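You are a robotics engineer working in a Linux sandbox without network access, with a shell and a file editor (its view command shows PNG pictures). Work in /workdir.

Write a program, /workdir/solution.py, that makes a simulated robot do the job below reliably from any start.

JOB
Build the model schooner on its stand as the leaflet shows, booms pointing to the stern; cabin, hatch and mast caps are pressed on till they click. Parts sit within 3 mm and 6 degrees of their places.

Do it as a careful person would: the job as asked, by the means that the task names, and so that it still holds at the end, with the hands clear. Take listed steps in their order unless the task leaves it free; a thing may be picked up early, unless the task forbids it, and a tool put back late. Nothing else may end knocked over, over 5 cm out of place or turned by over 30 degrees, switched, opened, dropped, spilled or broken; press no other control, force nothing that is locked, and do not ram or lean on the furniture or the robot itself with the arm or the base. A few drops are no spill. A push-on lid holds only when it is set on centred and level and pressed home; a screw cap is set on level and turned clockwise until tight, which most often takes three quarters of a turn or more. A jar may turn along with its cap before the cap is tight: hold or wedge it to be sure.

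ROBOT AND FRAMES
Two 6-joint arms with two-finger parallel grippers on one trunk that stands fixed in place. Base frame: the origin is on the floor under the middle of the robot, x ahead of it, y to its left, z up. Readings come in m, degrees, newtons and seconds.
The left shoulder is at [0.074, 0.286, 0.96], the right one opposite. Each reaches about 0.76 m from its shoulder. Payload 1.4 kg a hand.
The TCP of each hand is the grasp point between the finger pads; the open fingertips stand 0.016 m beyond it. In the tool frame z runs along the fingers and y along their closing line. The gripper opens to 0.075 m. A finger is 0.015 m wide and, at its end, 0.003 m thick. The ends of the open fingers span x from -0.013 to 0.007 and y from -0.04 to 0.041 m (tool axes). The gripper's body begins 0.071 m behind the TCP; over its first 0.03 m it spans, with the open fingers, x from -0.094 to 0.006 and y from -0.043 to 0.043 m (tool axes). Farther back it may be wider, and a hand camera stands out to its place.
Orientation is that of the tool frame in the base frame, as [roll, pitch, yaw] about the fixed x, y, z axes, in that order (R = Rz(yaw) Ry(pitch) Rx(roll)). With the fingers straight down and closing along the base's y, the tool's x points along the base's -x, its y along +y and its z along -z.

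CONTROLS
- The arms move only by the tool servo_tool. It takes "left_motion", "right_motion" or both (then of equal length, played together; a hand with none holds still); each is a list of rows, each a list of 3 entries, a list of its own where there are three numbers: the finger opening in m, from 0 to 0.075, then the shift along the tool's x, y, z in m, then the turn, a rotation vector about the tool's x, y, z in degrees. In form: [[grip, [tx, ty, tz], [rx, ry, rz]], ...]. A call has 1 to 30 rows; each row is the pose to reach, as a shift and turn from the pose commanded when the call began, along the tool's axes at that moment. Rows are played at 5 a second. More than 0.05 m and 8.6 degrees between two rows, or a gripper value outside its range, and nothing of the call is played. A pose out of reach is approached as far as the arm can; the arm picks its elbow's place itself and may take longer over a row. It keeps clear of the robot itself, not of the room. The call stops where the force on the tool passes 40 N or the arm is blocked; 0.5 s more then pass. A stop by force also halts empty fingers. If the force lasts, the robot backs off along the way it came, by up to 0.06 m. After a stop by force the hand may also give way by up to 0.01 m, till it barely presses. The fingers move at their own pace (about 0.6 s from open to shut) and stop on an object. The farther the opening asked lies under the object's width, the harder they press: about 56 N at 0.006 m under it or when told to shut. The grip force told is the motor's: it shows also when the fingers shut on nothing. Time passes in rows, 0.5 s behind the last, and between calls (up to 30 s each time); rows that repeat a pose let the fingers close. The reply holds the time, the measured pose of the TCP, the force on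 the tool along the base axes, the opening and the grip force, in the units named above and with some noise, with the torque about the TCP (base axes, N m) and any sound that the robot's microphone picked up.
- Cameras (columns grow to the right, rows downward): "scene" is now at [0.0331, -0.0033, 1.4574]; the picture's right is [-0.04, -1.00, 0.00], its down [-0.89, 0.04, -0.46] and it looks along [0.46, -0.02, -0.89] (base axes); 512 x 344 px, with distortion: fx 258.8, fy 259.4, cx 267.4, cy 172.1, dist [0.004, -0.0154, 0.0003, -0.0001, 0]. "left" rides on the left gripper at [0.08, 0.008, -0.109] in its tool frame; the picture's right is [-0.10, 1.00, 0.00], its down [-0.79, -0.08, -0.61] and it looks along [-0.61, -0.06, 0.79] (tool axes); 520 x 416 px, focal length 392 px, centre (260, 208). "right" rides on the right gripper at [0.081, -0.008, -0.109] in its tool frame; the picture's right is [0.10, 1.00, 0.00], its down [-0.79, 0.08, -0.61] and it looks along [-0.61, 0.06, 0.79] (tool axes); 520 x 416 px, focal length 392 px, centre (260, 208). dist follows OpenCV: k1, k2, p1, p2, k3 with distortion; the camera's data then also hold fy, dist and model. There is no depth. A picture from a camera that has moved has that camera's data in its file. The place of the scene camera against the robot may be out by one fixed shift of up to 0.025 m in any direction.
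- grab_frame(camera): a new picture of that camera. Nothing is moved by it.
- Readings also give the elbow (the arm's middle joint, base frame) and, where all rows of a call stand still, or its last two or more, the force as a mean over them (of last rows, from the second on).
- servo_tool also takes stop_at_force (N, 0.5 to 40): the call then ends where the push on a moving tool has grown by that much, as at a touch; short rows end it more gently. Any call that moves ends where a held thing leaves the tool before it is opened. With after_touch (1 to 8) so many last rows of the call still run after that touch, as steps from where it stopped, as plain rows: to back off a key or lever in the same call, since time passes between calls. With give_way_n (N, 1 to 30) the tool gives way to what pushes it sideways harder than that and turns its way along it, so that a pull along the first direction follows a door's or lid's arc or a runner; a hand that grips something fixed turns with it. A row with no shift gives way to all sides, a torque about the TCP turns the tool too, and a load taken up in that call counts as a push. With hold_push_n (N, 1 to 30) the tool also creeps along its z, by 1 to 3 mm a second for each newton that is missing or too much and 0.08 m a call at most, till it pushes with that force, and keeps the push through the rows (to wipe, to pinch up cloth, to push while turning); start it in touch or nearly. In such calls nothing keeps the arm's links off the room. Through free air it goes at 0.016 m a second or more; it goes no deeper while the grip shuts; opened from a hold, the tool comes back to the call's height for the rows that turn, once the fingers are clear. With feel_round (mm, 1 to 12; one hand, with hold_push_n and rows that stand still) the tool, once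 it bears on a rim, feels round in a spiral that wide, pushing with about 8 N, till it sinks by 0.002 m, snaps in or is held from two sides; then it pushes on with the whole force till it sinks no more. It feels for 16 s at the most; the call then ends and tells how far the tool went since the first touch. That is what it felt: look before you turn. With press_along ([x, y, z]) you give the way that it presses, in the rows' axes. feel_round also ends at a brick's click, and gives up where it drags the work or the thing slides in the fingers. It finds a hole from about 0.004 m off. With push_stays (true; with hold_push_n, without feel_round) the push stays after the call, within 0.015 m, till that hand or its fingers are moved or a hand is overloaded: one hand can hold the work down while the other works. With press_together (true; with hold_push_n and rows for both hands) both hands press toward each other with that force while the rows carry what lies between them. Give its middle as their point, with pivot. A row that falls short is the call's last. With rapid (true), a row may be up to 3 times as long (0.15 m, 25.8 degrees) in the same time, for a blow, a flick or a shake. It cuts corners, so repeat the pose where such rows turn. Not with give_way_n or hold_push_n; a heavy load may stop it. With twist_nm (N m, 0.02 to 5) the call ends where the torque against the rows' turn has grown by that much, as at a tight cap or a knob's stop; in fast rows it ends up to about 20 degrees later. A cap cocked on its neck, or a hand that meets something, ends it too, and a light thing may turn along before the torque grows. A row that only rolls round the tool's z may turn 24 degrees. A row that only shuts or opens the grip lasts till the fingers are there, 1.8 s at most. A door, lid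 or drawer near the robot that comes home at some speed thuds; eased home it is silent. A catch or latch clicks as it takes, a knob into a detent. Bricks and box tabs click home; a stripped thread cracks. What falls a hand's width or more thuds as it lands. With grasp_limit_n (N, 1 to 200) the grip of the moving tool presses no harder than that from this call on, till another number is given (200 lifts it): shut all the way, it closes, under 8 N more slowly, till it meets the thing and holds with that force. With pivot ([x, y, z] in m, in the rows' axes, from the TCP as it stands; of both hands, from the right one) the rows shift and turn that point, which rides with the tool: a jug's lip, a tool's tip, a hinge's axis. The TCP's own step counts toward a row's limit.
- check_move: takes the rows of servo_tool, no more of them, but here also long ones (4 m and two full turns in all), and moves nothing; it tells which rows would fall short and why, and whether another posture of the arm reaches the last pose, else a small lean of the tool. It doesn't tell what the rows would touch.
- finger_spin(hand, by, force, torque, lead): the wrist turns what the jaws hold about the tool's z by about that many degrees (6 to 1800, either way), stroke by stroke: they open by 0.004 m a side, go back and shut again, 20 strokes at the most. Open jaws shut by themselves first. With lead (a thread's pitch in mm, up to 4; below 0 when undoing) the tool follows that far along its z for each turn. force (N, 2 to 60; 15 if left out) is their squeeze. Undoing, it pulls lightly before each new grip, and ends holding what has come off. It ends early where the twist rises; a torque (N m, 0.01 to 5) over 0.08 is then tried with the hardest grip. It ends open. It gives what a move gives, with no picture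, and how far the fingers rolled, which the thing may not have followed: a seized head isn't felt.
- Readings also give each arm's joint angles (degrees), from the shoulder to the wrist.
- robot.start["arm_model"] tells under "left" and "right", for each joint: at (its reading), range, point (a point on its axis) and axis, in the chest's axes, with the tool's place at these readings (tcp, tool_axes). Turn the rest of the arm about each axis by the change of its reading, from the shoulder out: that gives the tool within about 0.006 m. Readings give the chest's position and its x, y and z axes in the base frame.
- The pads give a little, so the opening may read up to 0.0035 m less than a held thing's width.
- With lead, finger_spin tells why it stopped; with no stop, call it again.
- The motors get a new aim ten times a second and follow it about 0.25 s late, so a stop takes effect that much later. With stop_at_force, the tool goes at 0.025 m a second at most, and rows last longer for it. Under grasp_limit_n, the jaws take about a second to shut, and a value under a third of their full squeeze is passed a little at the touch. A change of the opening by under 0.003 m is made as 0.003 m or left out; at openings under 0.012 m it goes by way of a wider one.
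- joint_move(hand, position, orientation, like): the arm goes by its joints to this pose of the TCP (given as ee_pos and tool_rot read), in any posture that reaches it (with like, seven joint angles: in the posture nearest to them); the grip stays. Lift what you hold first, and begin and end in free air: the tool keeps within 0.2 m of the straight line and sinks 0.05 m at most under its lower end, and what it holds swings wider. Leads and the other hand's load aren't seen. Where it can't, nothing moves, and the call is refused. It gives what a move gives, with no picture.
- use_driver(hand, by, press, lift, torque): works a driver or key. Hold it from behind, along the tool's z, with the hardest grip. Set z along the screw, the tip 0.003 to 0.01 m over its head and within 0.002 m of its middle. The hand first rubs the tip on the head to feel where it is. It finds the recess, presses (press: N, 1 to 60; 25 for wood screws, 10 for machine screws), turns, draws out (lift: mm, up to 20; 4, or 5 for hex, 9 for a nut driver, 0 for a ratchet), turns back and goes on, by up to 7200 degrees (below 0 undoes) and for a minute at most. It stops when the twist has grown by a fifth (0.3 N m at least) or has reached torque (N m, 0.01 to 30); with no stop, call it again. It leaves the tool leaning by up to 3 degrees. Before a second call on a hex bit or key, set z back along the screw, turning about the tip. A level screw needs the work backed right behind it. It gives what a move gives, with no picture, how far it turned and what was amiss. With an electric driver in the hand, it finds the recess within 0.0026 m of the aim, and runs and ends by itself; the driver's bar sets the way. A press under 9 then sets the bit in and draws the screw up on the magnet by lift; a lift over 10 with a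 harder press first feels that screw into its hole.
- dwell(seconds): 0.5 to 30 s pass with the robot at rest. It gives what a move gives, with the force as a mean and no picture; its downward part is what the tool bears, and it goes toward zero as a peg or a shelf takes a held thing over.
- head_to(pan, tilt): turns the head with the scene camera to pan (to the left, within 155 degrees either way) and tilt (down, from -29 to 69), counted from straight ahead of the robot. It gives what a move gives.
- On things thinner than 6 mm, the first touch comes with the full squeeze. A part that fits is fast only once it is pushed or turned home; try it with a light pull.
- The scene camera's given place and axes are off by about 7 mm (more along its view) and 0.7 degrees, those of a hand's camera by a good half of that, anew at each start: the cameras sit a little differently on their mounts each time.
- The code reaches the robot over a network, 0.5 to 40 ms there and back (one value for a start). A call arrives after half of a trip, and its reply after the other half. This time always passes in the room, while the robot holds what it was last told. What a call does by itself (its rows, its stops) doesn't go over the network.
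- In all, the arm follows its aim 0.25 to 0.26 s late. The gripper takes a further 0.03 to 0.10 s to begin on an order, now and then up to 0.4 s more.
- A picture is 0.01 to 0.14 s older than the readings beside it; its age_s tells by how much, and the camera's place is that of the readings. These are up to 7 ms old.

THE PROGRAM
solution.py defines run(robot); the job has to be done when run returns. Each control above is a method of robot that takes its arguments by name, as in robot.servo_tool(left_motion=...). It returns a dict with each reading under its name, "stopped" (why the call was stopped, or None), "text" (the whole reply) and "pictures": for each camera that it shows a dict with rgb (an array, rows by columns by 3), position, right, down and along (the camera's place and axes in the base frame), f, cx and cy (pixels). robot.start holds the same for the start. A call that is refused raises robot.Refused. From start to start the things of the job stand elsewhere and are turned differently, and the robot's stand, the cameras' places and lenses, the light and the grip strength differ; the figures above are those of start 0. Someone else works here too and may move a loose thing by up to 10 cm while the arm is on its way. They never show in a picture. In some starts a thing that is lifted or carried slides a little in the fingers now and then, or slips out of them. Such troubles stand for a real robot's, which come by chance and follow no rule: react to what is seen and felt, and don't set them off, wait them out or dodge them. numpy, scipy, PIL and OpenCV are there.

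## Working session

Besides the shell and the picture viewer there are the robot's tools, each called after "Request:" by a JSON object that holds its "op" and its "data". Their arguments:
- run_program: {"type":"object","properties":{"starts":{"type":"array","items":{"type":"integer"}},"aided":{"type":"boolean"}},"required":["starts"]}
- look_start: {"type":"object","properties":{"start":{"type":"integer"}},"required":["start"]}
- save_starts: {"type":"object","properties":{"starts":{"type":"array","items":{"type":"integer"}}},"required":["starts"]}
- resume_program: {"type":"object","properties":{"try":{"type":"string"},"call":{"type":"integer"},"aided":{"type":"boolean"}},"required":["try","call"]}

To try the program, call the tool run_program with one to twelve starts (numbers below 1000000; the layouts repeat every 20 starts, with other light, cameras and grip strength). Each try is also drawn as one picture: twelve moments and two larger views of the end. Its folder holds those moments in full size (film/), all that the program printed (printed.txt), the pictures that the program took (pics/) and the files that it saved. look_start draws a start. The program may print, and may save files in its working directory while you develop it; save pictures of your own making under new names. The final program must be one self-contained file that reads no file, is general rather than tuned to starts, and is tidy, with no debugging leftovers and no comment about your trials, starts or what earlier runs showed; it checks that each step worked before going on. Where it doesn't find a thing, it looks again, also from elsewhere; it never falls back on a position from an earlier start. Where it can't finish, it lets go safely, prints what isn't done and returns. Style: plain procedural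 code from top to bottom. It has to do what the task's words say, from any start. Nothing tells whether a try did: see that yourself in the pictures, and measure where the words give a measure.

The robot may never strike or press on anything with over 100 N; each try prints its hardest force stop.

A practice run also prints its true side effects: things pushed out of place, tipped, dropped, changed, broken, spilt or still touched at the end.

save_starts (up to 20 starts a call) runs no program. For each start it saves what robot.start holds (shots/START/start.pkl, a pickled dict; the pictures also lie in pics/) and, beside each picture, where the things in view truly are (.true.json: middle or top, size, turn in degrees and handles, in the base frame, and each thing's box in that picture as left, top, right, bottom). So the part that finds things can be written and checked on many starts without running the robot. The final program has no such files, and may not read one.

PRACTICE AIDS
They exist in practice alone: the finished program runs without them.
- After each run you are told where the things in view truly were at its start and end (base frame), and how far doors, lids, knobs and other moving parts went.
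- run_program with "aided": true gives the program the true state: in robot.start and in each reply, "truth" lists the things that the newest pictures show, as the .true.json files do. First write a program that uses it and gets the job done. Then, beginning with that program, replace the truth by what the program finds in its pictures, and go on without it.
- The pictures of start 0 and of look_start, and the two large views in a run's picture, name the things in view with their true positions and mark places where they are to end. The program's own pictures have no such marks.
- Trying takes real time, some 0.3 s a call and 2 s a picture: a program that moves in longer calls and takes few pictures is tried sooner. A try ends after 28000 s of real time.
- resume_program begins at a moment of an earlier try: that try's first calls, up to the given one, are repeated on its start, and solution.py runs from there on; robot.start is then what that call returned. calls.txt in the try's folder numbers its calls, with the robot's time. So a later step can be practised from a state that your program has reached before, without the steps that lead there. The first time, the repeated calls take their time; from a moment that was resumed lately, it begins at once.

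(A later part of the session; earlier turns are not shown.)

```bash
cd /workdir && cat src/i_work.py
```

```text
# ---------------------------------------------------------------- picking up and putting down

def shove_of(thing):
    """The slip of a thing that has been pushed over the table; in a socket it can only be raised or turned."""
    if thing.socket:
        return thing, spread((0.2, 0.2, 6), (1, 1, 0.3) if thing.name in PLANKS else (1.5, 1.5, 22 if "gaff" in thing.name else 10))
    return thing, spread((6, 6, 0.1), (0.1, 0.1, 3 if thing.name in BIG else 10)), frame(middle_of(thing))


def slide_of(thing):
    """The slip of a held thing between the pads."""
    return thing, spread((4, 0.4, 4), (1, 6, 1)), pose_of(thing.parent) @ frame(Z * 0.008)


def lose_track(thing):
    """A thing that the fingers have upset has to be looked for; a small one may lie with another side up now."""
    thing.misses, thing.upset = 2, thing.name not in BIG and not thing.socket


def widest_opening(arm, thing, tool, width):
    """The widest opening with which the hand is about as free as with the least one, and its way out; or None."""
    obstacles, options = obstacles_for(arm, [thing], PARKED), []
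    for slack in (SLACK, 0.014, 0.024):
        found = examine(arm, thing.shape, pose_of(thing), tool, width, 0, obstacles, -0.5 * MM, slack)
        if found:
            options.append((min(found.room, 0.003) + 0.03 * slack, slack, (min(OPEN, width + slack), found.out)))
    return max(options)[2] if options else None


def shun(thing, grip):
    """Makes grips like this one less welcome from now on."""
    grips = grips_of(thing.name)
    grips.costs += 1.0 * (abs((grips.poses - grip)[:, :3] * (1, 1, 1, 25)).max((1, 2)) < 0.3)


def hover_over(thing, plan):
    """Brings the open fingers before a thing and makes sure that it is there. Returns their way out."""
    arm, seen = plan.arm, thing.confirmed
    for stage in range(3):
        tool = pose_of(thing) @ plan.spin @ plan.grip
        room = widest_opening(arm, thing, tool, plan.width)
        if not room:
            raise Trouble("no room for the fingers at the " + thing.name)
        arm.opening, out = room
        if stage == 2:
            break
        if stage == 0 or norm(step_between(pose_of(arm), shifted(tool, out))[:3]) > 0.012:
            travel(arm, joints_or_trouble(arm, shifted(tool, out)))
        if stage == 1:
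            run_in(arm, shifted(tool, out - unit(out) * 0.01), unit(out) * 0.01)
        view = look(arm, shove_of(thing))
        say("hover", thing, view)  #D
        seen = shows(view, thing) or (seen and not lacks(view, thing))
    if lies_otherwise(view, thing):
        thing.upset = True
        raise Trouble("the %s doesn't lie as it seemed to" % thing.name)
    thing.confirmed, thing.misses = False, 2 * (not seen)
    if not seen:
        raise Trouble("the %s isn't where it was" % thing.name)
    return out


def note_grip(arm, thing, plan):
    """The part rides on the hand now, centred between the pads and turned as they press it."""
    tool, thing.local = pose_of(arm), thing.local @ plan.spin
    attach(thing, arm)
    if not plan.lines.any():
        loosen(thing, spread((2, 2, 0.5), (3, 3, 15)), frame(middle_of(thing)))
    loosen(thing, spread((0.4, 3, 0.4), (3, 1.5, 3)), tool @ frame(Z * 0.008))
    pose, across = pose_of(thing), tool[:3, 1]
    contact = carry(pose @ plan.grip, Z * 0.008)
    rows = [(*across, *np.cross(contact - pose[:3, 3], across), (tool[:3, 3] - contact) @ across)] / np.array(0.2 * MM)
    lines = [(0, 0, 0, *np.cross(line, across), -line @ across) for line in pose[:3, :3].T[plan.lines]]
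    rows = np.vstack([rows, np.reshape(lines, (-1, 7)) / ((2 if thing.name in PLANKS else 0.8) * DEG)])
    learn(thing, arm, rows[:, :6].T @ rows[:, :6], rows[:, :6].T @ rows[:, 6])
    thing.width, thing.pinched, thing.out = plan.width, arm.width, plan.out


def grasp(thing, plan):
    """Shuts the fingers on a thing and checks that they hold it. Returns the way that they came in."""
    arm = plan.arm
    park(other_arm(arm))
    out = hover_over(thing, plan)
    tool = pose_of(thing) @ plan.spin @ plan.grip
    for _ in range(3):
        glide(arm, shifted(tool, unit(out) * 0.009), 0.006)
        q = glide(arm, tool, 0.003)
        log("  grip miss", step_between(pose_of(arm), tool)[:3] * 1000)  #D
        miss = norm(step_between(pose_of(arm), tool)[:3])
        if not 1.3 * MM < miss < 0.01:
            break
        note_trim(arm, q)
    opening = arm.opening
    if miss < 0.01:
        set_opening(arm, 0)
    log("  width", round(arm.width * 1000, 1), "of", round(plan.width * 1000, 1), "moved", step_between(tool, pose_of(arm))[:3] * 1000)  #D
    leeway_in_width = 3 * MM + plan.width * (0.15 if thing.name in PLANKS else 0 if plan.lines.any() else 0.7)
    if arm.opening or abs(arm.width + 1.5 * MM - plan.width) > leeway_in_width or arm.width < 0.2 * plan.width - MM:
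        ease_grip(arm)
        set_opening(arm, opening, LIGHT_SQUEEZE)
        glide(arm, shifted(tool, out))
        lose_track(thing)
        raise Trouble("the fingers missed the " + thing.name)
    note_grip(arm, thing, plan)
    return out


def lift(thing, out=Z * HOVER):
    """Takes a held thing straight up, out of its socket or off its ground; at the end of the arm's reach by the way that the hand came."""
    arm, socket = thing.parent, thing.socket
    rise = Z * (HOVER + (socket.depth - max(0, height_over(thing, socket)) if socket else 0))
    goal = shifted(pose_of(arm), rise if socket or reach(arm, shifted(pose_of(arm), rise)) is not None else 0.7 * out)
    for force in (0, 2, 5, 10):
        glide(arm, goal, 0.004, Z * force)
        if pose_of(arm)[2, 3] > goal[2, 3] - 0.007:
            thing.socket = None
            return
    let_go(thing, socket)
    raise Trouble("the %s doesn't come free" % thing.name)


def pick_up(thing, plan):
    """Grips and lifts a thing, and counts the failures in a row."""
    try:
        lift(thing, grasp(thing, plan))
    except Trouble:
        shun(thing, plan.grip)
        world.failures += 1
        raise
    world.failures, thing.clicked = 0, False


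def has_slipped(thing):
    return thing.parent.width < min(thing.pinched - 2 * MM, 0.75 * thing.pinched) or thing.misses >= 4


def check_hold(thing):
    if has_slipped(thing):
        raise Trouble("the %s has slipped out of the fingers" % thing.name)


def settle(thing, place):
    """The part is taken to be down in its socket, with no more than the play that it has there."""
    place = place.rest or place
    yaw = heading((inverse(pose_of(place)) @ pose_of(thing))[:3, 0]) * (thing.name not in (*PLANKS, *ROUND))
    lean = 1.2 if thing.name in ("mast", "jib") else 0.2 if thing.name in PLANKS else 0.7
    swing = 0.01 if thing.name in ROUND else 0.25 if thing.name in PLANKS else 2
    reset(thing, place.parent, place.local @ frame(axes=turn(Z * yaw)), spread(0.25, (lean, lean, swing)))
    thing.socket, thing.upset = place, False


def let_go(thing, socket):
    """Takes the strain off the arm, opens the fingers and draws them away."""
    arm = thing.parent
    arm.trim = np.zeros(6)
    play(arm, [arm.q] * 2)
    ease_grip(arm)
    tool, thing.socket = pose_of(arm), socket
    attach(thing, socket and socket.parent)
    opening, out = widest_opening(arm, thing, tool, thing.width) or (min(OPEN, thing.width + SLACK), thing.out)
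    set_opening(arm, opening, LIGHT_SQUEEZE)
    if socket:
        settle(thing, socket)
    else:
        loosen(thing, spread(1.0, 2))
    glide(arm, shifted(tool, out), 0.006)
    arm.opening = min(OPEN, opening + 0.012)


def tool_for(thing, place, height):
    """The tool's pose with the held part that high over a station."""
    pose = pose_of(place)
    return shifted(pose, (pose[:3, 2] if place.depth else Z) * height) @ inverse(thing.local)


def bring_over(thing, place, height):
    """Carries a held part to that height over a station and sees how it sits in the fingers."""
    arm = thing.parent
    park(other_arm(arm))
    travel(arm, joints_or_trouble(arm, tool_for(thing, place, height)))
    look(arm, *ship_slips(), slide_of(thing))
    say("over", thing, _seen, place.parent or thing)  #D
    check_hold(thing)
    if room_at(arm, tool_for(thing, place, 0), thing.width, obstacles_for(arm)) < -1.5 * MM:
        raise Trouble("the %s doesn't go there as it is held" % thing.name)


def put_down(thing, place):
    arm = thing.parent
    bring_over(thing, place, HOVER)
    run_in(arm, tool_for(thing, place, 0.007), Z * 0.008)
    for below in (1.5, 4):
        glide(arm, tool_for(thing, place, -below * MM), 0.002)
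        if step_between(pose_of(place), pose_of(thing))[2] < 0.5 * MM:
            break
    log("  put", step_between(pose_of(place), pose_of(thing)) * (1000, 1000, 1000, 57, 57, 57))  #D
    let_go(thing, None)
    miss = step_between(pose_of(place), pose_of(thing))[:3] * (1, 1, 0)
    reset(thing, None, shifted(pose_of(place.rest or place), miss), spread((2, 2, 0.3), (0.5, 0.5, 3)))
    view = look(arm, shove_of(thing))
    say("put down", thing, view)  #D
    if not shows(view, thing):
        lose_track(thing)


# ---------------------------------------------------------------- fitting

def entry_points(thing):
    """Where a part first meets its seat, in its own frame."""
    return np.array([(0, 0, thing.shape.corners[:, 2].min())] + [(STERN_PIN * MM, 0, 0)] * (thing.name in PLANKS))


def offsets_from(thing, place):
    return carry(inverse(pose_of(place)) @ pose_of(thing), entry_points(thing)) - entry_points(thing)


def height_over(thing, place):
    return offsets_from(thing, place)[:, 2].max()


def beside(thing, place):
    """How far a part's entry is from its station's line."""
    return lengths(offsets_from(thing, place)[:, :2]).max()


def slide(thing, place, height, pace, force=0.0):
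    """Moves a held part along its station's line to that height, pushing down with that force."""
    arm, start = thing.parent, height_over(thing, place)
    heights = np.linspace(start, height, math.ceil(abs(height - start) / pace) + 1)[1:]
    play(arm, [joints_for(arm.parent.local, tool_for(thing, place, each)) for each in (*heights, height)], -Z * force)


def ship_slips():
    """How the ship may have changed: the stand may have been pushed, a mast may lean over and a gaff may swing round."""
    return ([shove_of(stand) for stand in named("stand")]
            + [(mast, spread(0.05, (3, 3, 0.05)), pose_of(mast) @ MAST_PIVOT) for mast in world.fitted.values() if mast.name == "mast"]
            + [(gaff, spread(0.05, (0.5, 0.5, 8))) for gaff in world.fitted.values() if "gaff" in gaff.name])


def is_on_a_mast(place):
    return place.parent in named("mast")


def watch(thing, eyes):
    """Sees where a held part and its seat are; either may have moved, which the first eye that sees it tells best."""
    views = []
    for eye in eyes:
        views.append(look(eye, *ship_slips(), *[slide_of(thing)] * (not any(shows(view, thing) for view in views))))
    place = _sys._getframe(1).f_locals["place"]  #D
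    for view in views: say(view.camera.parent.name, thing, view, place.parent)  #D
    log("  seen", offsets_from(thing, place).ravel() * 1000 - [0, 0, place.depth * 1000] * len(entry_points(thing)))  #D
    check_hold(thing)
    if named("stand")[0].misses >= 3:
        raise Trouble("the stand isn't where it was")


def sight_in(thing, place, earlier):
    """Sees afresh, with the other hand from two new sides, how a held part stands over its station. Returns the arms that see them."""
    arm, eyes = thing.parent, []
    avoid = bodies_along(arm, tool_for(thing, place, 0), (0, thing.out, Z * (place.depth + HOVER)), arm.width)
    target = carry(pose_of(thing), entry_points(thing).mean(0) - Z * 0.002)
    loosen(thing, spread(0.7, 0.7))
    loosen(place.parent, spread(0.02, (0.7, 0.7, 0.02)) if is_on_a_mast(place) else spread((0.1, 0.1, 0.01), (0.01, 0.01, 0.1)))
    for _ in range(2):
        watcher = go_to_see([thing, place.parent], target, 0.2, earlier[-1:], avoid, [other_arm(arm)])
        if watcher:
            eyes = [watcher]
            watch(thing, eyes)
            earlier.append(pose_of(watcher.camera)[:3, 3])
    return eyes + [arm]


def line_up(thing, place, eyes):
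    """Holds a part just over its station, as well in line as the arm can."""
    arm = thing.parent
    for _ in range(3):
        for _ in range(2):
            run_in(arm, tool_for(thing, place, place.depth + 0.006), Z * 0.009)
            log("  run in", round(beside(thing, place) * 1000, 1), round((height_over(thing, place) - place.depth) * 1000, 1))  #D
            if beside(thing, place) < 0.6 * MM:
                break
        before = tool_for(thing, place, place.depth)
        if eyes:
            watch(thing, eyes)
        if norm(step_between(before, tool_for(thing, place, place.depth))[:3]) < 0.8 * MM and beside(thing, place) < 1.0 * MM:
            break


def note_entry(thing, place):
    """A part that has gone in is on its station's line."""
    points, axes = entry_points(thing) @ pose_of(thing)[:3, :3].T, pose_of(place)[:3, :2].T
    rows = np.array([(*axis, *np.cross(point, axis), -off) for point, offsets in zip(points, offsets_from(thing, place))
                     for axis, off in zip(axes, offsets)]) / ((2 if is_on_a_mast(place) else 0.5) * MM)
    loosen(thing, spread((0.7, 0.7, 0.1), 0.3))
    learn(thing, place.parent, rows[:, :6].T @ rows[:, :6], rows[:, :6].T @ rows[:, 6])


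def enter(thing, place):
    """Pecks at the hole or pin with a held part, where it is seen and round that place, till it goes in. Returns the arms that see it."""
    earlier, eyes = [pose_of(thing.parent.camera)[:3, 3]], []
    for attempt in range(12):
        radius, angle = 0.6 * MM * attempt ** 0.5 * (attempt % 4 > 0), 2.4 * attempt
        aim, yaw = Record(**vars(place)), radius * world.random.normal() * 6 * (thing.name in PLANKS)
        aim.local = place.local @ frame(turn(Z * angle) @ X * radius, turn(Z * yaw))
        if attempt % 4 == 0 or is_on_a_mast(place):
            run_in(thing.parent, tool_for(thing, place, place.depth + 0.008), Z * 0.009)
            eyes = sight_in(thing, place, earlier)
        line_up(thing, aim, eyes if attempt % 4 == 0 else [])
        thing.socket = place
        for force in (0, 2.5):
            slide(thing, aim, place.depth - 0.009, 0.0015, force)
            log("  peck", attempt, force, offsets_from(thing, place).ravel() * 1000 - [0, 0, place.depth * 1000] * len(entry_points(thing)))  #D
            if height_over(thing, place) < place.depth - 0.005:
                break
        watch(thing, eyes)
        if thing.clicked or (height_over(thing, place) < place.depth - 0.0045 and beside(thing, place) < 0.005):
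            note_entry(thing, place)
            return eyes
        lift(thing)
    thing.upset = thing.name in PLANKS or thing.shape.radius < 0.045 or place.parent.name == "tray"
    raise NoRoute("the %s doesn't go in as it is held" % thing.name)


def push_home(thing, place):
    """Slides a held part that has entered down to its seat, with more force where it sticks."""
    stuck = 0
    while stuck < 3:
        height = height_over(thing, place)
        slide(thing, place, max(height - 0.025, -2 * MM), 0.004 if height > 0.03 else 0.002, 1.0 + 3 * stuck)
        log("  down", stuck, offsets_from(thing, place).ravel() * 1000)  #D
        if height_over(thing, place) < (0.3 + stuck) * MM:
            break
        stuck = stuck + 1 if height_over(thing, place) > height - 0.004 else 0
    if height_over(thing, place) > 0.014:
        raise Trouble("the %s sticks on its way down" % thing.name)


def press(arm, thing):
    """Presses the fingertips down where they are, harder and harder, till the part clicks."""
    q, arm.trim, last = arm.q, np.zeros(6), 0
    for force in (7, 11, 15, 19, 23, 27, 31):
        if not thing.clicked:
            play(arm, [q] * 4, -np.outer(np.linspace(last, force, 4), Z))
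            log("  press", force, step_between(tool_at(arm, q), pose_of(arm))[:3] * 1000, world.robot.log[-1]["reply"][arm.name + "_force"])  #D
            last = force
    play(arm, [arm.q] * 4, -np.outer(np.linspace(0.7 * last, 0, 4), Z))


def rake_mast(thing, place, angle):
    """If a held part is on a mast, leans that toward the stern by this angle and to neither side."""
    if is_on_a_mast(place):
        mast, height = place.parent, height_over(thing, place)
        raked = mast.socket.local @ MAST_PIVOT @ frame(axes=turn(-Y * angle)) @ inverse(MAST_PIVOT)
        reset(mast, mast.parent, raked, spread(0.25, (1, 1, 0.01)))
        glide(thing.parent, tool_for(thing, place, max(height, 0)), 0.002)


def seat_and_let_go(thing, place):
    """Pushes a held part home, till it clicks if it has to. A mast has play in its hole and is left leaning as its sail pulls it."""
    rake_mast(thing, place, 0)
    push_home(thing, place)
    if thing.name in CLICKING and not thing.clicked and height_over(thing, place) < 0.006:
        press(thing.parent, thing)
    rake_mast(thing, place, 3 * DEG)
    let_go(thing, place)


def error_of(thing, place):
    """How far a part is from its station: the distance of its middle, and its turn."""
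    middle = frame(thing.shape.centre)
    error = step_between(pose_of(as_turned(thing, place)) @ middle, pose_of(thing) @ middle)
    return norm(error[:3]), norm(error[3:5] if thing.name in ROUND else error[3:])


def as_turned(thing, place):
    """Of the station's turns that are all the same to a part, the one nearest to how the part is turned."""
    spin = min(spins_of(thing.name), key=lambda spin: norm(step_between(pose_of(place) @ spin, pose_of(thing))[3:]))
    return Record(**vars(place) | dict(local=place.local @ spin))


def is_in_line(thing, place):
    """Whether a part is in or on its station already, so that pushing and turning it will do."""
    return (thing.socket is not None and beside(thing, place) < 0.005 and height_over(thing, place) < place.depth - 0.003
            and error_of(thing, place)[1] < (70 if "gaff" in thing.name else 25) * DEG)


def transfer(thing, stations):
    """Moves a part to a final one of these stations, if need be by way of others. Returns the arms that saw it arrive."""
    for _ in range(5):
        held = thing.parent in world.arms.values()
        plan = route_to(thing, stations)
        if not plan:
            raise NoRoute("there is no way to move the " + thing.name)
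        log(thing.name, plan.arm.name, "legs", sum(not each.rest for each in plan.way), "lean" * bool(plan.to.rest), "value", round(plan.value, 1), "width", round(plan.width * 1000, 1), "tilt", round(np.degrees(np.arccos(-(pose_of(thing) @ plan.spin @ plan.grip)[2, 2]))), "to", pose_of(plan.to)[:3, 3] * 1000)  #D
        stations, final = stations + [each for each in plan.way if each not in stations], plan.to.final
        if not held:
            pick_up(thing, plan)
            look(plan.arm, slide_of(thing))
            say("lifted", thing, _seen)  #D
            check_hold(thing)
            grip, plan = plan.grip, plan_route(thing, [station(pose_of(thing)), Record(**vars(plan.to) | dict(final=True))], 1)
            if not plan:
                shun(thing, grip)
                continue
        thing.out, eyes = plan.out, [plan.arm]
        if plan.to.depth:
            bring_over(thing, plan.to, plan.to.depth + HOVER)
            eyes = enter(thing, plan.to)
            seat_and_let_go(thing, plan.to)
        else:
            put_down(thing, plan.to)
        if final:
            return eyes
        if thing.misses >= 2:
            break
    raise Trouble("the %s hasn't got to its place" % thing.name)


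def adjust(thing, place):
    """Takes hold of a part that is in line with its seat and pushes and turns it home."""
    plan = plan_route(thing, [station(pose_of(thing)), station(place.local, place.parent, final=True)], 1)
    if not plan:
        raise Trouble("the %s can't be gripped where it sits" % thing.name)
    log("adjust", thing.name, plan.arm.name, np.array(error_of(thing, place)) * (1000, 57))  #D
    grasp(thing, plan)
    place = as_turned(thing, place)
    glide(plan.arm, tool_for(thing, place, max(0, height_over(thing, place)) + MM), 0.003)
    seat_and_let_go(thing, place)
    return [plan.arm]


def touch(thing, plan, action):
    """Sets the shut fingertips on a thing, lets them act there and takes them away."""
    if not plan:
        raise Trouble("the fingertips can't get at the " + thing.name)
    arm, grip = plan[0], inverse(pose_of(thing)) @ plan[1]
    park(other_arm(arm))
    arm.opening = 0.03
    travel(arm, joints_or_trouble(arm, shifted(plan[1], way_off(plan[1]))))
    view = look(arm, *(ship_slips() if thing.socket else [shove_of(thing)]))
    say("touch", thing, view)  #D
    if lacks(view, thing) and not thing.socket:
        thing.misses = 2
        raise Trouble("the %s isn't where it was" % thing.name)
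    set_opening(arm, 0)
    for _ in range(2):
        run_in(arm, shifted(pose_of(thing) @ grip, Z * 0.005), Z * 0.006)
    glide(arm, shifted(pose_of(thing) @ grip, -Z * 0.003), 0.002)
    log("  touched", step_between(pose_of(thing) @ grip, pose_of(arm))[:3] * 1000)  #D
    try:
        action(arm)
    finally:
        glide(arm, shifted(pose_of(arm), way_off(pose_of(arm))), 0.006)
        arm.opening = 0.03
    return [arm]


def press_on(thing):
    return touch(thing, plan_press(thing), lambda arm: press(arm, thing))


def drag(thing, shift, plan):
    """Slides a thing over the table: a plank with the fingertips lightly pressed on it, anything else from behind."""
    def pull(arm):
        start, force = pose_of(arm), 3 * (thing.name in PLANKS)
        glide(arm, start, push=-Z * force)
        glide(arm, shifted(start, shift), 0.004, (unit(shift) / 2 - Z) * force)
        log("  dragged", step_between(start, pose_of(arm))[:3] * 1000, shift * 1000)  #D
        thing.local = shifted(thing.local, step_between(start, pose_of(arm))[:3] * (1, 1, 0))
        loosen(*shove_of(thing))

    touch(thing, plan, pull)
    lose_track(thing)
```

```bash
cd /workdir && cat src/e_world.py; grep -n "def go_to_see" -A48 src/*.py | cut -d- -f3- | head -90
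```

```text
# ---------------------------------------------------------------- what is known: one Kalman filter over all poses

world = Record()
ARM_ERRORS = np.array([[1.5, 1.5, 1.5, 4, 2.5, 2.5],  # joint offsets in degrees
                       [0.01, 0.05, 0.1, 0.8, 1.5, 2],  # flex in degrees per newton metre
                       [0.03, 0.03, 0.02, 0.03, 0.03, 0.03],  # backlash
                       [0.08, 0.08, 0.08, 0.14, 0.14, 0.14]]) * DEG  # a rest that drifts with the posture
USUAL_ERRORS = np.array([[0, 0, 0, -1, 0, 0], [0, 0.03, 0.03, 0.5, 0.9, 0.6], [-0.148, -0.055, -0.02, 0, -0.04, -0.035], [0] * 6]) * DEG
MOUNT_DOUBT = spread((3.5, 3.5, 7.5), 0.4)


def add_node(name, local, doubt, parent=None, **more):
    """A pose that rides on its parent's; the filter holds its error as a nudge along the parent's axes."""
    slots = len(world.covariance) + np.arange(len(doubt))
    world.covariance = block_diag(world.covariance, doubt)
    world.nodes.append(Record(name=name, local=local, parent=parent, slots=slots, effect=np.eye(6), **more))
    return world.nodes[-1]


def pose_of(node):
    return ORIGIN if node is None else pose_of(node.parent) @ node.local


def slopes_of(node, point):
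    """How the filter's unknowns nudge the node about this point, along the base axes."""
    slopes = np.zeros((6, len(world.covariance)))
    while node is not None:
        above = pose_of(node.parent)
        slopes[:, node.slots] = lever(point - carry(above, node.local[:3, 3])) @ both(above[:3, :3]) @ node.effect
        node = node.parent
    return slopes


def doubt_between(node, reference, point):
    slopes = slopes_of(node, point) - slopes_of(reference, point)
    return slopes @ world.covariance @ slopes.T


def learn(node, reference, information, pull):
    """Takes in a measurement of the node against the reference: its information and its pull on the node."""
    point = pose_of(node)[:3, 3]
    slopes = slopes_of(node, point) - slopes_of(reference, point)
    shared = world.covariance @ slopes.T
    gain = shared @ np.linalg.inv(np.eye(6) + information @ slopes @ shared)
    change = gain @ pull
    world.covariance -= gain @ information @ shared.T
    world.covariance = (world.covariance + world.covariance.T) / 2
    for each in world.nodes:
        if each.name in HANDS:
            each.errors += change[each.slots].reshape(4, 6)
            update_arm(each)
        else:
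            each.local = nudged(each.local, change[each.slots])


def attach(node, parent):
    """From now on the node rides on this parent."""
    pose, above = pose_of(node), pose_of(parent)
    change = np.eye(len(world.covariance))
    change[node.slots] = both(above[:3, :3].T) @ (slopes_of(node, pose[:3, 3]) - slopes_of(parent, pose[:3, 3]))
    world.covariance = change @ world.covariance @ change.T
    node.parent, node.local = parent, inverse(above) @ pose


def loosen(node, doubt, about=None):
    """Allows for an unknown nudge of the node, given along the axes and about the origin of a pose."""
    about = pose_of(node) if about is None else about
    into = both(pose_of(node.parent)[:3, :3].T) @ lever(pose_of(node)[:3, 3] - about[:3, 3]) @ both(about[:3, :3])
    world.covariance[np.ix_(node.slots, node.slots)] += into @ doubt @ into.T


def shake(arm):
    """Allows for an arm being less well known than it seemed."""
    world.covariance[arm.slots[:6], arm.slots[:6]] += (0.25 * ARM_ERRORS[0]) ** 2


def reset(node, parent, local, doubt):
    world.covariance[node.slots, :] = world.covariance[:, node.slots] = 0
    world.covariance[np.ix_(node.slots, node.slots)] = doubt
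    node.parent, node.local = parent, local


def error_terms(arm, q):
    return np.array([np.ones(6), joint_effects(q)[1], np.where(arm.forward, 1, -1), np.ones(6)])


def update_arm(arm):
    """The true joint angles and tool pose that follow from the arm's reading."""
    arm.q = arm.reading + (arm.errors * arm.terms).sum(0)
    arm.local = link_poses(np.eye(4), arm.q)[6]


def note_reading(arm, tool):
    reading = joints_for(SHOULDERS[arm.name], tool)
    moved, arm.reading = norm(reading - arm.reading), reading
    kept, drift = np.exp(-moved / (30 * DEG)) * (0.95 if moved > 0.3 * DEG else 1), arm.slots[18:]
    arm.errors[3] *= kept
    world.covariance[drift, :] *= kept
    world.covariance[:, drift] *= kept
    world.covariance[drift, drift] += (1 - kept ** 2) * ARM_ERRORS[3] ** 2
    arm.terms = error_terms(arm, reading)
    update_arm(arm)
    arm.effect = np.tile(joint_effects(arm.q)[0], 4) * arm.terms.ravel()


def read_tool(reply, hand):
    return frame(reply[hand + "_ee_pos"], Rotation.from_euler("xyz", reply[hand + "_tool_rot"], degrees=True).as_matrix())


def note_reply(reply):
    for hand, arm in world.arms.items():
        note_reading(arm, read_tool(reply, hand))
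        arm.width = reply[hand + "_width"]
    return reply


def begin(robot):
    vars(world).update(robot=robot, covariance=np.zeros((0, 0)), nodes=[], things=[], lost=[], arms={}, fitted={}, reserved=[], tried=[],
                       sought=[], fixtures={"platform": PLATFORM, "neck": NECK}, head=None, failures=0, random=np.random.default_rng(1))
    for hand in HANDS:
        tool = read_tool(robot.start, hand)
        base = add_node("shoulder", shifted(SHOULDERS[hand], (-0.005, 0, 0.003)), spread(14, 0.15))
        arm = add_node(hand, np.eye(4), np.diag(ARM_ERRORS.ravel() ** 2), base, errors=USUAL_ERRORS.copy(),
                       reading=joints_for(SHOULDERS[hand], tool), command=tool, opening=OPEN, squeeze=FULL_SQUEEZE, synced=False,
                       forward=np.ones(6, bool), trim=np.zeros(6), trims=0)
        axes = both(camera_mount(hand)[:3, :3])
        arm.camera = add_node("camera", camera_mount(hand), axes @ MOUNT_DOUBT @ axes.T, arm, casts=[],
                              given=inverse(tool) @ make_view(robot.start["pictures"][hand]).pose)
        world.arms[hand] = arm
    note_reply(robot.start)


def add_thing(name, local, doubt, parent=None, socket=None):
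    """A thing of the kit; its socket is the hole or pin that it is in or on, and misses counts the views that lacked it."""
    world.things.append(add_node(name, local, doubt, parent, shape=SHAPES[name], socket=socket, misses=0,
                                 confirmed=False, upset=False, clicked=False))
    return world.things[-1]


def forget(thing):
    world.lost.append(Record(name=thing.name, shape=thing.shape, local=pose_of(thing), parent=None))
    world.things = [other for other in world.things if not rides_on(other, thing)]
    world.fitted = {seat: part for seat, part in world.fitted.items() if part in world.things}


def named(name):
    return [thing for thing in world.things if thing.name == name]


def rides_on(node, other):
    return node is not None and (node is other or rides_on(node.parent, other))


def middle_of(thing):
    return carry(pose_of(thing), thing.shape.centre)


def arm_bodies(arm, q=None, opening=None):
    """An arm's bodies as (shape, pose) pairs: fingers, palm, motor, links and camera."""
    poses = link_poses(arm.parent.local, arm.q if q is None else q)
    return (gripper(poses[6], arm.width if opening is None else opening) + [(MOTOR, poses[6])]
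            + [(shape, poses[link]) for link, shape in LINKS.items()] + [(CAMERA_STALK[arm.name], poses[6])])


def placed(things):
    return [(thing.shape, pose_of(thing)) for thing in things]


def snapshot():
    return world.covariance.copy(), [(node, node.local, vars(node).get("errors", np.zeros(0)).copy()) for node in world.nodes]


def restore(saved):
    world.covariance = saved[0].copy()
    for node, local, errors in saved[1]:
        node.local = local
        if node.name in HANDS:
            node.errors = errors.copy()
            update_arm(node)


# ---------------------------------------------------------------- looking

def aim_view(view, without=()):
    """Gives the view its present pose and all that may block its sight."""
    view.pose = pose_of(view.camera)
    view.robot = [body for arm in world.arms.values() for body in arm_bodies(arm)[:3 if view.camera is arm.camera else None]]
    view.blockers = view.robot + placed(thing for thing in world.things if thing not in without)
    return view


def balance(view):
    """Takes the camera's colour cast out of a view; it is learnt from the bare table."""
    places = box(np.linspace(0.25, 0.6, 15), np.linspace(-0.45, 0.45, 40), [TABLE])
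    pixels = project(view, places[in_sight(view, places)])
    if len(pixels) > 50 and len(view.camera.casts) < 7:
        view.camera.casts.append(np.median(-np.diff(np.log(pixels_at(view.image, pixels[None])[0] + 12)), 0) - PALETTE["table"][:2])
    red, blue = np.median(view.camera.casts, 0).clip(-0.12, 0.12) if view.camera.casts else (0, 0)
    view.image = (view.image + 12) * np.exp(np.float32([-red, 0, blue])) - 12
    return view


def take_picture(arm):
    view = make_view(world.robot.grab_frame(camera=arm.name)["pictures"][arm.name])
    note_reading(arm, view.pose @ inverse(arm.camera.given))
    view.camera = arm.camera
    return balance(aim_view(view))


def scene_picture():
    view = make_view(world.robot.grab_frame(camera="scene")["pictures"]["scene"])
    world.head = view.camera = world.head or add_node("head", view.pose, spread(15, 0.8), casts=[])
    return balance(aim_view(view))


def fit_noise(view, shape, pose, edges):
    """The error that a fit can't know of; most of it is in the distance from the camera, the more so the narrower the outline."""
    middle, noise = carry(pose, shape.centre), spread(0.08, 0.2)
    outward = dots(edges.pixels, edges.normals)
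    width = norm(outward - edges.normals @ np.linalg.lstsq(edges.normals, outward, rcond=None)[0]) / len(outward) ** 0.5
    noise[:3, :3] += np.clip(0.3 / (width + 1), 0.006, 0.025) ** 2 * np.outer(middle - view.pose[:3, 3], middle - view.pose[:3, 3])
    return lever(pose[:3, 3] - middle) @ noise @ lever(pose[:3, 3] - middle).T


def evidence(fit, pose, noise, trust=1.0):
    """A fit's information and its pull on this pose, weakened by that noise."""
    damping = trust * np.linalg.inv(np.eye(6) + trust * fit.information @ noise)
    return damping @ fit.information, damping @ (fit.pull + fit.information @ step_between(pose, fit.pose))


def slid(view, pose, shape, pixels):
    """The pose shifted by that many pixels in the picture."""
    distance = (carry(pose, shape.centre) - view.pose[:3, 3]) @ view.pose[:3, 2]
    return shifted(pose, view.pose[:3, :2] @ pixels * distance / view.focal)


def search_starts(view, shape, pose, root, edges, moves, reach):
    """Poses to start a fit from: stepped along the doubt that changes the outline most, then slid to suit the picture."""
    shifts = np.linalg.lstsq(edges.normals, moves, rcond=0.05)[0]
    _, sizes, modes = np.linalg.svd((moves - edges.normals @ shifts) / len(moves) ** 0.5, full_matrices=False)
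    pixels = np.dstack(np.meshgrid(*[np.arange(-reach, reach + 1)] * 2))
    unlikely = dots(pixels @ np.linalg.inv(shifts @ shifts.T + 4 * np.eye(2)), pixels)
    count, found = min(int(sizes[0]), 7), []
    for amount in np.arange(-count, count + 1) * 2.5 / max(count, 1):
        turned = nudged(pose, root @ modes[0] * amount)
        turned = slid(view, turned, shape, -shifts @ modes[0] * amount)
        scores = shift_scores(view, visible_edges(shape, turned, view), reach) - 0.004 * (unlikely + amount ** 2)
        found.append((scores.max(), amount, slid(view, turned, shape, peak_of(scores) - reach)))
    return [start for _, _, start in sorted(found, reverse=True)[:3]]


def measure(view, thing):
    """Fits a thing where it is expected. Returns the fit, or None where too little of it is in sight."""
    aim_view(view, [thing])
    shape, pose = thing.shape, pose_of(thing)
    edges = visible_edges(shape, pose, view)
    if edges.weights.sum() < 10:
        return None
    noise = fit_noise(view, shape, pose, edges)
    doubt = doubt_between(thing, view.camera, pose[:3, 3]) + noise
    root = np.linalg.cholesky(doubt)
    moves = edge_slopes(view, pose, shape.points[edges.index], edges.normals) @ root
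    reach = int(min(3 * lengths(moves).max() + 2, 80))
    starts = [pose] + (search_starts(view, shape, pose, root, edges, moves, reach) if reach > 7 else [])
    reaches = (min(reach, 6), 3, 2) if reach > 3 else (3, 2)
    fits = [rate(fit_shape(shape, pose, view, doubt, reaches, start), shape, view) for start in starts]
    for fit in fits:
        fit.surprise = norm(np.linalg.solve(root, step_between(pose, fit.pose))) ** 2
    fit = max(fits, key=lambda fit: fit.score - 0.004 * fit.surprise)
    fit.good = fit.surprise < 40 and fit.support > 0.22 and fit.score > np.interp(reach, (5, 25), (0.4, 0.6 + 4 / (fit.count + 10)))
    if fit.good:
        learn(thing, view.camera, *evidence(fit, pose, noise, 0.3))
    return fit


def measure_all(view, things):
    """Measures these things, the plainest first. An unsure camera tries several to begin with and keeps the best outcome."""
    amounts = {thing: visible_edges(thing.shape, pose_of(thing), aim_view(view, [thing])).weights.sum() for thing in things}
    order = [thing for thing in sorted(amounts, key=amounts.get, reverse=True) if amounts[thing] >= 10]
    unsure = [thing for thing in order if np.trace(doubt_between(thing, view.camera, middle_of(thing))[:3, :3]) > 0.008 ** 2]
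    before, outcomes = snapshot(), []
    for first in unsure[:4] or order[:1]:
        restore(before)
        fits = {thing: measure(view, thing) for thing in sorted(order, key=lambda thing: thing is not first)}
        fits = {thing: fit for thing, fit in fits.items() if fit}
        outcomes.append((sum(fit.score * fit.count for fit in fits.values() if fit.good), len(outcomes), fits, snapshot()))
    _, _, fits, after = max(outcomes, default=(0, 0, {}, before))
    restore(after)
    return fits


def mean_score(fits):
    scores = [fit.count * (fit.score if fit.good else min(fit.score, 0.5)) for fit in fits.values()]
    return sum(scores) / max(1, sum(fit.count for fit in fits.values()))


def measure_or_allow(view, things, mishaps):
    """Measures these things, and again with each mishap allowed for if they don't suit the view well.

    A mishap is a slip, an arm that is off, or both, and the gain by which it has to suit the view better.
    Returns the fits, and whether a mishap is taken to have happened."""
    before = snapshot()
    fits, after, happened = measure_all(view, things), snapshot(), False
    for slip, arm, gain in mishaps:
        if fits and mean_score(fits) < 1.2 - 3 * gain:
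            restore(before)
            if slip:
                loosen(*slip)
            if arm:
                shake(arm)
            wider = measure_all(view, things)
            amount = sum(fit.count for fit in wider.values() if fit.good)
            if amount and mean_score(wider) > mean_score(fits) + gain * (1 + (30 if slip else 130) / amount):
                log("  slipped", slip and slip[0].name, arm and "ARM", round(mean_score(fits), 2), round(mean_score(wider), 2), step_between(dict((n, l) for n, l, _ in after[1])[things[0]], things[0].local) * (1000, 1000, 1000, 57, 57, 57))  #D
                fits, after, happened = wider, snapshot(), True
            restore(after)
    return fits, happened


def study(view, *slips):
    """Measures all that a view shows. An arm may be off, and each slip, (thing, doubt, about), may have happened."""
    riders = [[thing for thing in world.things if rides_on(thing, slip[0])] for slip in slips]
    groups = [[thing for thing in group if not any(thing in later for later in riders[k + 1:])] for k, group in enumerate(riders)]
    steady = [thing for thing in world.things if thing.name != "leaflet" and not any(thing in group for group in groups)]
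    view.fits, _ = measure_or_allow(view, steady, [(None, view.camera.parent, 0.22)])
    for slip, group in zip(slips, groups):
        before, holder = pose_of(slip[0]), slip[0].parent
        mishaps = [(slip, None, 0.15 if holder is view.camera.parent and slip[0].name not in BIG else 0.05)]
        if holder is other_arm(view.camera.parent):
            mishaps.append((slip, holder, 0.15))
        fits, slipped = measure_or_allow(view, group, mishaps)
        view.fits |= fits
        if slipped and slip[0].name == "stand" and norm(step_between(before, pose_of(slip[0]))[:3]) > 2 * MM:
            shake(view.camera.parent)
    view.fields = {}
    for thing, fit in view.fits.items():
        thing.misses = 0 if fit.good else thing.misses + (fit.count > 20 and fit.score < 0.4)
    return aim_view(view)


def look(arm, *slips):
    return study(take_picture(arm), *slips)


def shows(view, thing):
    return thing in view.fits and bool(view.fits[thing].good)


def lacks(view, thing):
    return thing in view.fits and view.fits[thing].count > 20 and view.fits[thing].score < 0.3


def calibrate_mount(arm):
    """Finds the camera's place on its hand from the outline of the open fingers. Returns the view."""
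    view, tool, fits = take_picture(arm), pose_of(arm), []
    view.blockers, into = [(PALM, tool)], lever(tool[:3, 3] - view.pose[:3, 3]) @ both(view.pose[:3, :3])
    for distance in np.arange(-20, 21, 4) * MM:
        start = shifted(tool, view.pose[:3, 2] * distance)
        shift = peak_of(shift_scores(view, visible_edges(OPEN_FINGERS, start, view), 48)) - 48
        start = shifted(start, view.pose[:3, :2] @ shift * 0.13 / view.focal)
        fits.append(fit_shape(OPEN_FINGERS, tool, view, into @ MOUNT_DOUBT @ into.T, (10, 6, 3, 2, 2), start))
    fit = max(fits, key=lambda fit: fit.support)
    log("  mount", arm.name, round(fit.support, 2), step_between(tool, fit.pose)[:3] * 1000)  #D
    if fit.support > 0.56:
        learn(arm, arm.camera, *evidence(fit, tool, spread(0.25, 0.2)))
    return aim_view(view)


src/f_motion.py:341:def go_to_see(things, target, distance, earlier=(), avoid=(), arms=None):
    """Brings the camera of an empty hand to where it shows these things. Returns that arm, or None."""
    arms = arms or sorted(world.arms.values(), key=lambda arm: norm(arm.parent.local[:3, 3] - target))
    for factor, arm in itertools.product((1, 1.35, 1.8), arms):
        posture = None if load_of(arm) else best_view(arm, things, target, distance * factor, earlier, avoid)
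        if posture is not None:
            arm.opening = OPEN
            travel(arm, posture)
            return arm
    return None
```

```bash
cd /workdir && cat src/b_parts.py | sed -n 1,125p; cat t121.py; cat seg.sh; ls runs | tail -30
```

```text
# ---------------------------------------------------------------- the kit, in mm; x points to the bow

TABLE = 0.74
TRAY_TOP = TABLE + 24 * MM
STATIONS = np.array([0, 0.076, 0.162, 0.293, 0.48, 0.631, 0.736, 0.818, 0.893, 1])
BEAMS = np.array([0.557, 0.712, 0.849, 0.962, 1, 0.967, 0.856, 0.689, 0.459, 0.034])
STERN_PIN, MAIN_MAST, FORE_MAST = -72.0, -36.0, 40.0
KEEL_LEVEL, PIN_TOP, COLLAR, GAFF_LEVEL, MAST_TOP = 27, 107.2, 26.3, 28.2, 128
MAST_PIVOT = frame(-Z * 5 * MM)
PIN_HOLES = [(STERN_PIN, 0, 3.9, 16), (0, 0, 2.9, 16)]
MAST_HOLES = [(MAIN_MAST, 0, 3.9, 16), (FORE_MAST, 0, 3.9, 16)]
PEG_HOLES = [(-114.5, 0, 2.95, 4), (66, 12, 2.7, 16), (66, -12, 2.7, 16), (91, 0, 2.95, 4), (112, 0, 2.95, 4)]
PLANKS = {  # underside and top as (stern, length, beam), thickness, colour, holes
    "keel": ((-91, 150.6, 17.6), (-100, 179.7, 26.1), 12, "black", PIN_HOLES),
    "red plank": ((-100.5, 179.5, 26), (-111, 209.8, 42.9), 12, "red", PIN_HOLES),
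    "white plank": ((-111.5, 209.9, 43.1), (-120.4, 234, 52.7), 12, "white", PIN_HOLES),
    "yellow plank": ((-119.9, 232.6, 51.5), (-127.1, 251.1, 56.2), 12, "yellow", PIN_HOLES),
    "blue plank": ((-126.8, 249.8, 55.3), (-132.3, 264.2, 58.4), 12, "blue", PIN_HOLES + MAST_HOLES),
    "deck": ((-132.3, 264.1, 58.6), (-133.8, 268, 59), 10, "pale wood", PIN_HOLES + MAST_HOLES + PEG_HOLES),
}
ROUND_PEG = (lathe([(-9, 1.7), (-8, 2.45), (0, 2.45)]), "wood")
SQUARE_PEG = (square([(-8.8, 2.5), (0, 2.6)]), "wood")
TRAY_HOLES = [(0, 0, 3.9, 16), (0, -55, 3.9, 16), (0, -120, 2.95, 4), (-140, 0, 2.95, 4), (-195, -5, 2.95, 4),
              (-140, -45, 2.7, 16), (-140, -90, 2.7, 16)]
TRAY_PINS = [(-65, -160), (-65, -70)]


def hole_marks(holes, level):
    return [ring_mark((x, y, level), radius, Z, corners) for x, y, radius, corners in holes]


def plank_shape(underside, top, thickness, colour, holes):
    outline = [(stern + t * length, side * b * beam / 2, z) for t, b in zip(STATIONS, BEAMS) for side in (-1, 1)
               for (stern, length, beam), z in ((underside, 0), (top, thickness))]
    return make_shape([(np.array(outline), colour)], hole_marks(holes, thickness), step=4)


def house_shape(length, width, height, roof, walls, top, hole, portholes=()):
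    """A deckhouse whose roof stands out all round, with the hole for a pin in its underside."""
    bodies = [(box((1 - length / 2, length / 2 - 1), (0.9 - width / 2, width / 2 - 0.9), (0, height - roof)), walls),
              (box((-length / 2, length / 2), (-width / 2, width / 2), (height - roof, height)), top)]
    marks = [ring_mark((x, side * (width / 2 - 0.9), 8.5), 2.4, side * Y) for x in portholes for side in (1, -1)]
    return make_shape(bodies, marks + [ring_mark((0, 0, 0), hole, -Z)])


def cloth(corners):
    return np.array([(x, y, z) for x, z in corners for y in (-1.1, 1.1)]), "cloth"


def gaff_shape(boom, peak, height):
    bodies = [(lathe([(0, 6.85), (77.6, 6.85)]), "cloth"), cloth([(-5, 4), (-boom, 4), (-peak, height), (-5, 72)]),
              (rod((-6, 0, 3.4), (-boom - 1, 0, 3.4), 1.3), "wood"), (rod((-6, 0, 72.4), (-peak, 0, height), 1.85), "wood")]
    return make_shape(bodies, [ring_mark((0, 0, 77.6), 4), ring_mark((0, 0, 0), 4, -Z)], step=2.5)


def helm_shape():
    spokes = [10.8 * np.array((0, np.cos(a), np.sin(a))) for a in np.arange(4) * 45 * DEG]
    wheel = [(rod((-7.6, 0, 12.4) - spoke, (-7.6, 0, 12.4) + spoke, 0.7), "brass") for spoke in spokes]
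    wheel.append((lathe([(-8.6, 7), (-8, 7.6), (-7.2, 7.6), (-6.6, 7)])[:, (2, 1, 0)] + (0, 0, 12.4), "brass"))
    shape = make_shape([(square([(0, 5.4), (16.4, 5.4)]), "wood"), SQUARE_PEG, *wheel], step=1.5)
    shape.shares *= np.where(shape.owners < 2, 1, 0.4 * (shape.kinds == 0))
    return shape


SHAPES = {name: plank_shape(*sizes) for name, sizes in PLANKS.items()} | {
    "stand": make_shape([(box((-105.2, 93.4), (-41.8, 41.8), (0, 14.5)), "dark wood")]
                        + [(lathe([(14.5, 7.6), (KEEL_LEVEL, 7.6)], (x, 0)), "brass") for x in (STERN_PIN, 0)]
                        + [(lathe([(KEEL_LEVEL, r), (105.3, r), (PIN_TOP, r - 1.4)], (x, 0)), "wood")
                           for x, r in ((STERN_PIN, 3.8), (0, 2.75))], step=3),
    "tray": make_shape([(np.vstack([box((-272, 22), (-180, 30), (-24, 0)), box((-275, 25), (-177, 27), (-24, 0))]), "pale wood")]
                       + [(lathe([(0, 3.5), (27, 3.5)], pin), "wood") for pin in TRAY_PINS], hole_marks(TRAY_HOLES, 0), step=5),
    "cabin": house_shape(37.8, 33.5, 17.8, 2.5, "white", "red", 3.7, (-8, 8)),
    "hatch": house_shape(27.5, 31.3, 12.8, 1.8, "green", "green", 2.9),
    "bowsprit": make_shape([(np.vstack([box((-11.9, 12.5), (-5.05, 5.05), (0, 9.9)), box((56,), (-2.55, 2.55), (0, 9.9))]), "white"),
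                            SQUARE_PEG], step=1.5),
    "cask": make_shape([(lathe([(0, 5.7), (3.7, 6.85), (13, 6.85), (16.7, 5.7)]), "dark wood"), ROUND_PEG], step=1.5),
    "helm": helm_shape(),
    "mast": make_shape([(lathe([(0, 6.25), (COLLAR, 6.25)]), "wood"), (lathe([(-21, 2.7), (-19.5, 3.75), (0, 3.75)]), "wood"),
                        (lathe([(COLLAR, 3.75), (MAST_TOP - 1.7, 3.75), (MAST_TOP - 0.3, 2.4)]), "wood")]),
    "jib": make_shape([(square([(0, 5.3), (25, 5.3)]), "wood"), SQUARE_PEG, cloth([(-27.9, 24.9), (54.5, 24.9), (-33.6, 112)]),
                       (rod((-28.3, 0, 23.2), (55.1, 0, 23.2), 1.2), "wood")], step=2.5),
    "small gaff": gaff_shape(58, 43, 94.8),
    "large gaff": gaff_shape(88, 65.3, 103.8),
    "cap": make_shape([(lathe([(0, 7.3), (7.1, 7.3), (11.4, 7), (14.6, 3.3)]), "brass")], [ring_mark((0, 0, 0), 3.9, -Z)], step=1.5),
}
SHAPES["leaflet"] = make_shape([(box((0, 2), (-212, 212), (1, 301)) @ turn(Y * 30.5 * DEG).T, "white")], step=10)
RESTS = {  # the ways a part lies on a flat top besides upright, as roll and pitch in degrees
    "cask": [(0, 93), (180, 0)], "cap": [(0, 90)], "helm": [(0, -90), (0, 90), (90, 21), (-90, 21)], "mast": [(0, 91.5)],
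    "bowsprit": [(0, 9), (90, 3), (-90, 3), (180, 0)], "jib": [(93, 0), (-93, 0)],
    "cabin": [(86, 0), (0, 86), (180, 0)], "hatch": [(85, 0), (0, 85), (180, 0)],
    "small gaff": [(90, -4), (-90, -4)], "large gaff": [(90, -3), (-90, -3)]}
NEVER_UPRIGHT = ("helm", "bowsprit", "mast", "jib")
ROUND = ("cask", "cap", "mast")
SEATS = {  # in the leaflet's order: the part, what it sits on, where on that, and how far it slides on or in
    **{name: (name, "stand", (0, 0, KEEL_LEVEL + 12 * k), PIN_TOP - KEEL_LEVEL - 12 * k) for k, name in enumerate(PLANKS)},
    "cabin": ("cabin", "deck", (STERN_PIN, 0, 10), 11),
    "hatch": ("hatch", "deck", (0, 0, 10), 11),
    "helm": ("helm", "deck", (-114.5, 0, 10), 9),
    "bowsprit": ("bowsprit", "deck", (112, 0, 10), 9),
    "port cask": ("cask", "deck", (66, 12, 10), 9),
    "starboard cask": ("cask", "deck", (66, -12, 10), 9),
    "main mast": ("mast", "deck", (MAIN_MAST, 0, 10), 21),
    "foremast": ("mast", "deck", (FORE_MAST, 0, 10), 21),
    "large gaff": ("large gaff", "main mast", (0, 0, GAFF_LEVEL), MAST_TOP - GAFF_LEVEL),
    "small gaff": ("small gaff", "foremast", (0, 0, GAFF_LEVEL), MAST_TOP - GAFF_LEVEL),
    "jib": ("jib", "deck", (91, 0, 10), 9),
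    "main cap": ("cap", "main mast", (0, 0, MAST_TOP - 8), 8),
    "fore cap": ("cap", "foremast", (0, 0, MAST_TOP - 8), 8),
}
CLICKING = ("cabin", "hatch", "cap")
BORES = {"mast": 3.9, "cask": 2.7, "helm": 2.95, "bowsprit": 2.95, "jib": 2.95}


def rests_of(name):
    return [turn(Y * pitch * DEG) @ turn(X * roll * DEG) for roll, pitch in [(0, 0)] * (name not in NEVER_UPRIGHT) + RESTS.get(name, [])]


def resting(name, axes, place):
    """The pose of a part, turned that way, whose middle is over this place on a flat top."""
    shape = SHAPES[name]
    return frame(place - (*(axes @ shape.centre)[:2], (shape.corners @ axes[2]).min()), axes)


"""independent yaw of a seated part against the deck in each logged picture"""
import sys
from shv import *
import re
def yaw_series(run,name,seat):
    S=pickle.load(open('runs/'+run+'/shots.pkl','rb'));txt=open('runs/'+run+'/printed.txt').read()
    marks=[];n=0
    for l in txt.split('\n'):
        m=re.search(r'#(\d+)',l)
        if m:n=int(m.group(1))
        if 'FITTED' in l: marks.append((n,l.split('FITTED ')[1]))
    n0=[n for n,s in marks if s==seat][0];out={}
    for s in S:
        if s['n']<n0-1 or s['hand']=='scene':continue
        T=[(k,SHAPES[k],p) for k,p,m in s['things']];me=[t for t in T if t[0]==name]
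        if not me: continue
        me=me[0];deck=[t for t in T if t[0]=='deck'][0]
        v=shot_view(s);v.blockers=v.own+[t[1:] for t in T if t is not me]
        if visible_edges(me[1],me[2],v).weights.sum()<40: continue
        D=spread((.5,.5,.5),(.7,.7,8))
        fits=[rate(fit_shape(me[1],me[2],v,D,(4,3,2),me[2]@frame(axes=turn(Z*a*DEG))),me[1],v) for a in(-5,0,5)]
        f=max(fits,key=lambda f:f.score);sd=np.linalg.inv(f.information+np.linalg.inv(D))[5,5]**.5/DEG
        if f.score>.7 and sd<1.0:
            st=next((b for a,b in marks if a>=s['n']),'end')
            out.setdefault(st,[]).append('%.0f'%(heading((inverse(deck[2])@f.pose)[:3,0])/DEG))
    print(run,' | '.join(k[:9]+' '+','.join(v) for k,v in out.items()),'| believed %.1f'%(heading((inverse(deck[2])@me[2])[:3,0])/DEG))
for r in sys.argv[2:]: yaw_series(r,sys.argv[1],sys.argv[1])
#!/bin/bash
# seg.sh RUN t0 t1 : printed lines between two clock times
awk -v a=$2 -v b=$3 '{if ($1+0>0) t=$1+0; if (t>=a && t<=b) print}' runs/$1/printed.txt | grep -v "survey\|TROUBLE $" | sed 's/  */ /g' | cut -c1-${4:-140}
019_start228
019_start229
019_start230
019_start233
019_start238
020_start241
020_start242
020_start244
020_start247
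020_start251
020_start252
020_start254
020_start255
020_start256
020_start257
020_start259
021_start259
022_start259
023_start259
024_start260
024_start263
024_start265
024_start266
024_start268
024_start269
024_start270
024_start272
024_start273
024_start274
024_start278
```

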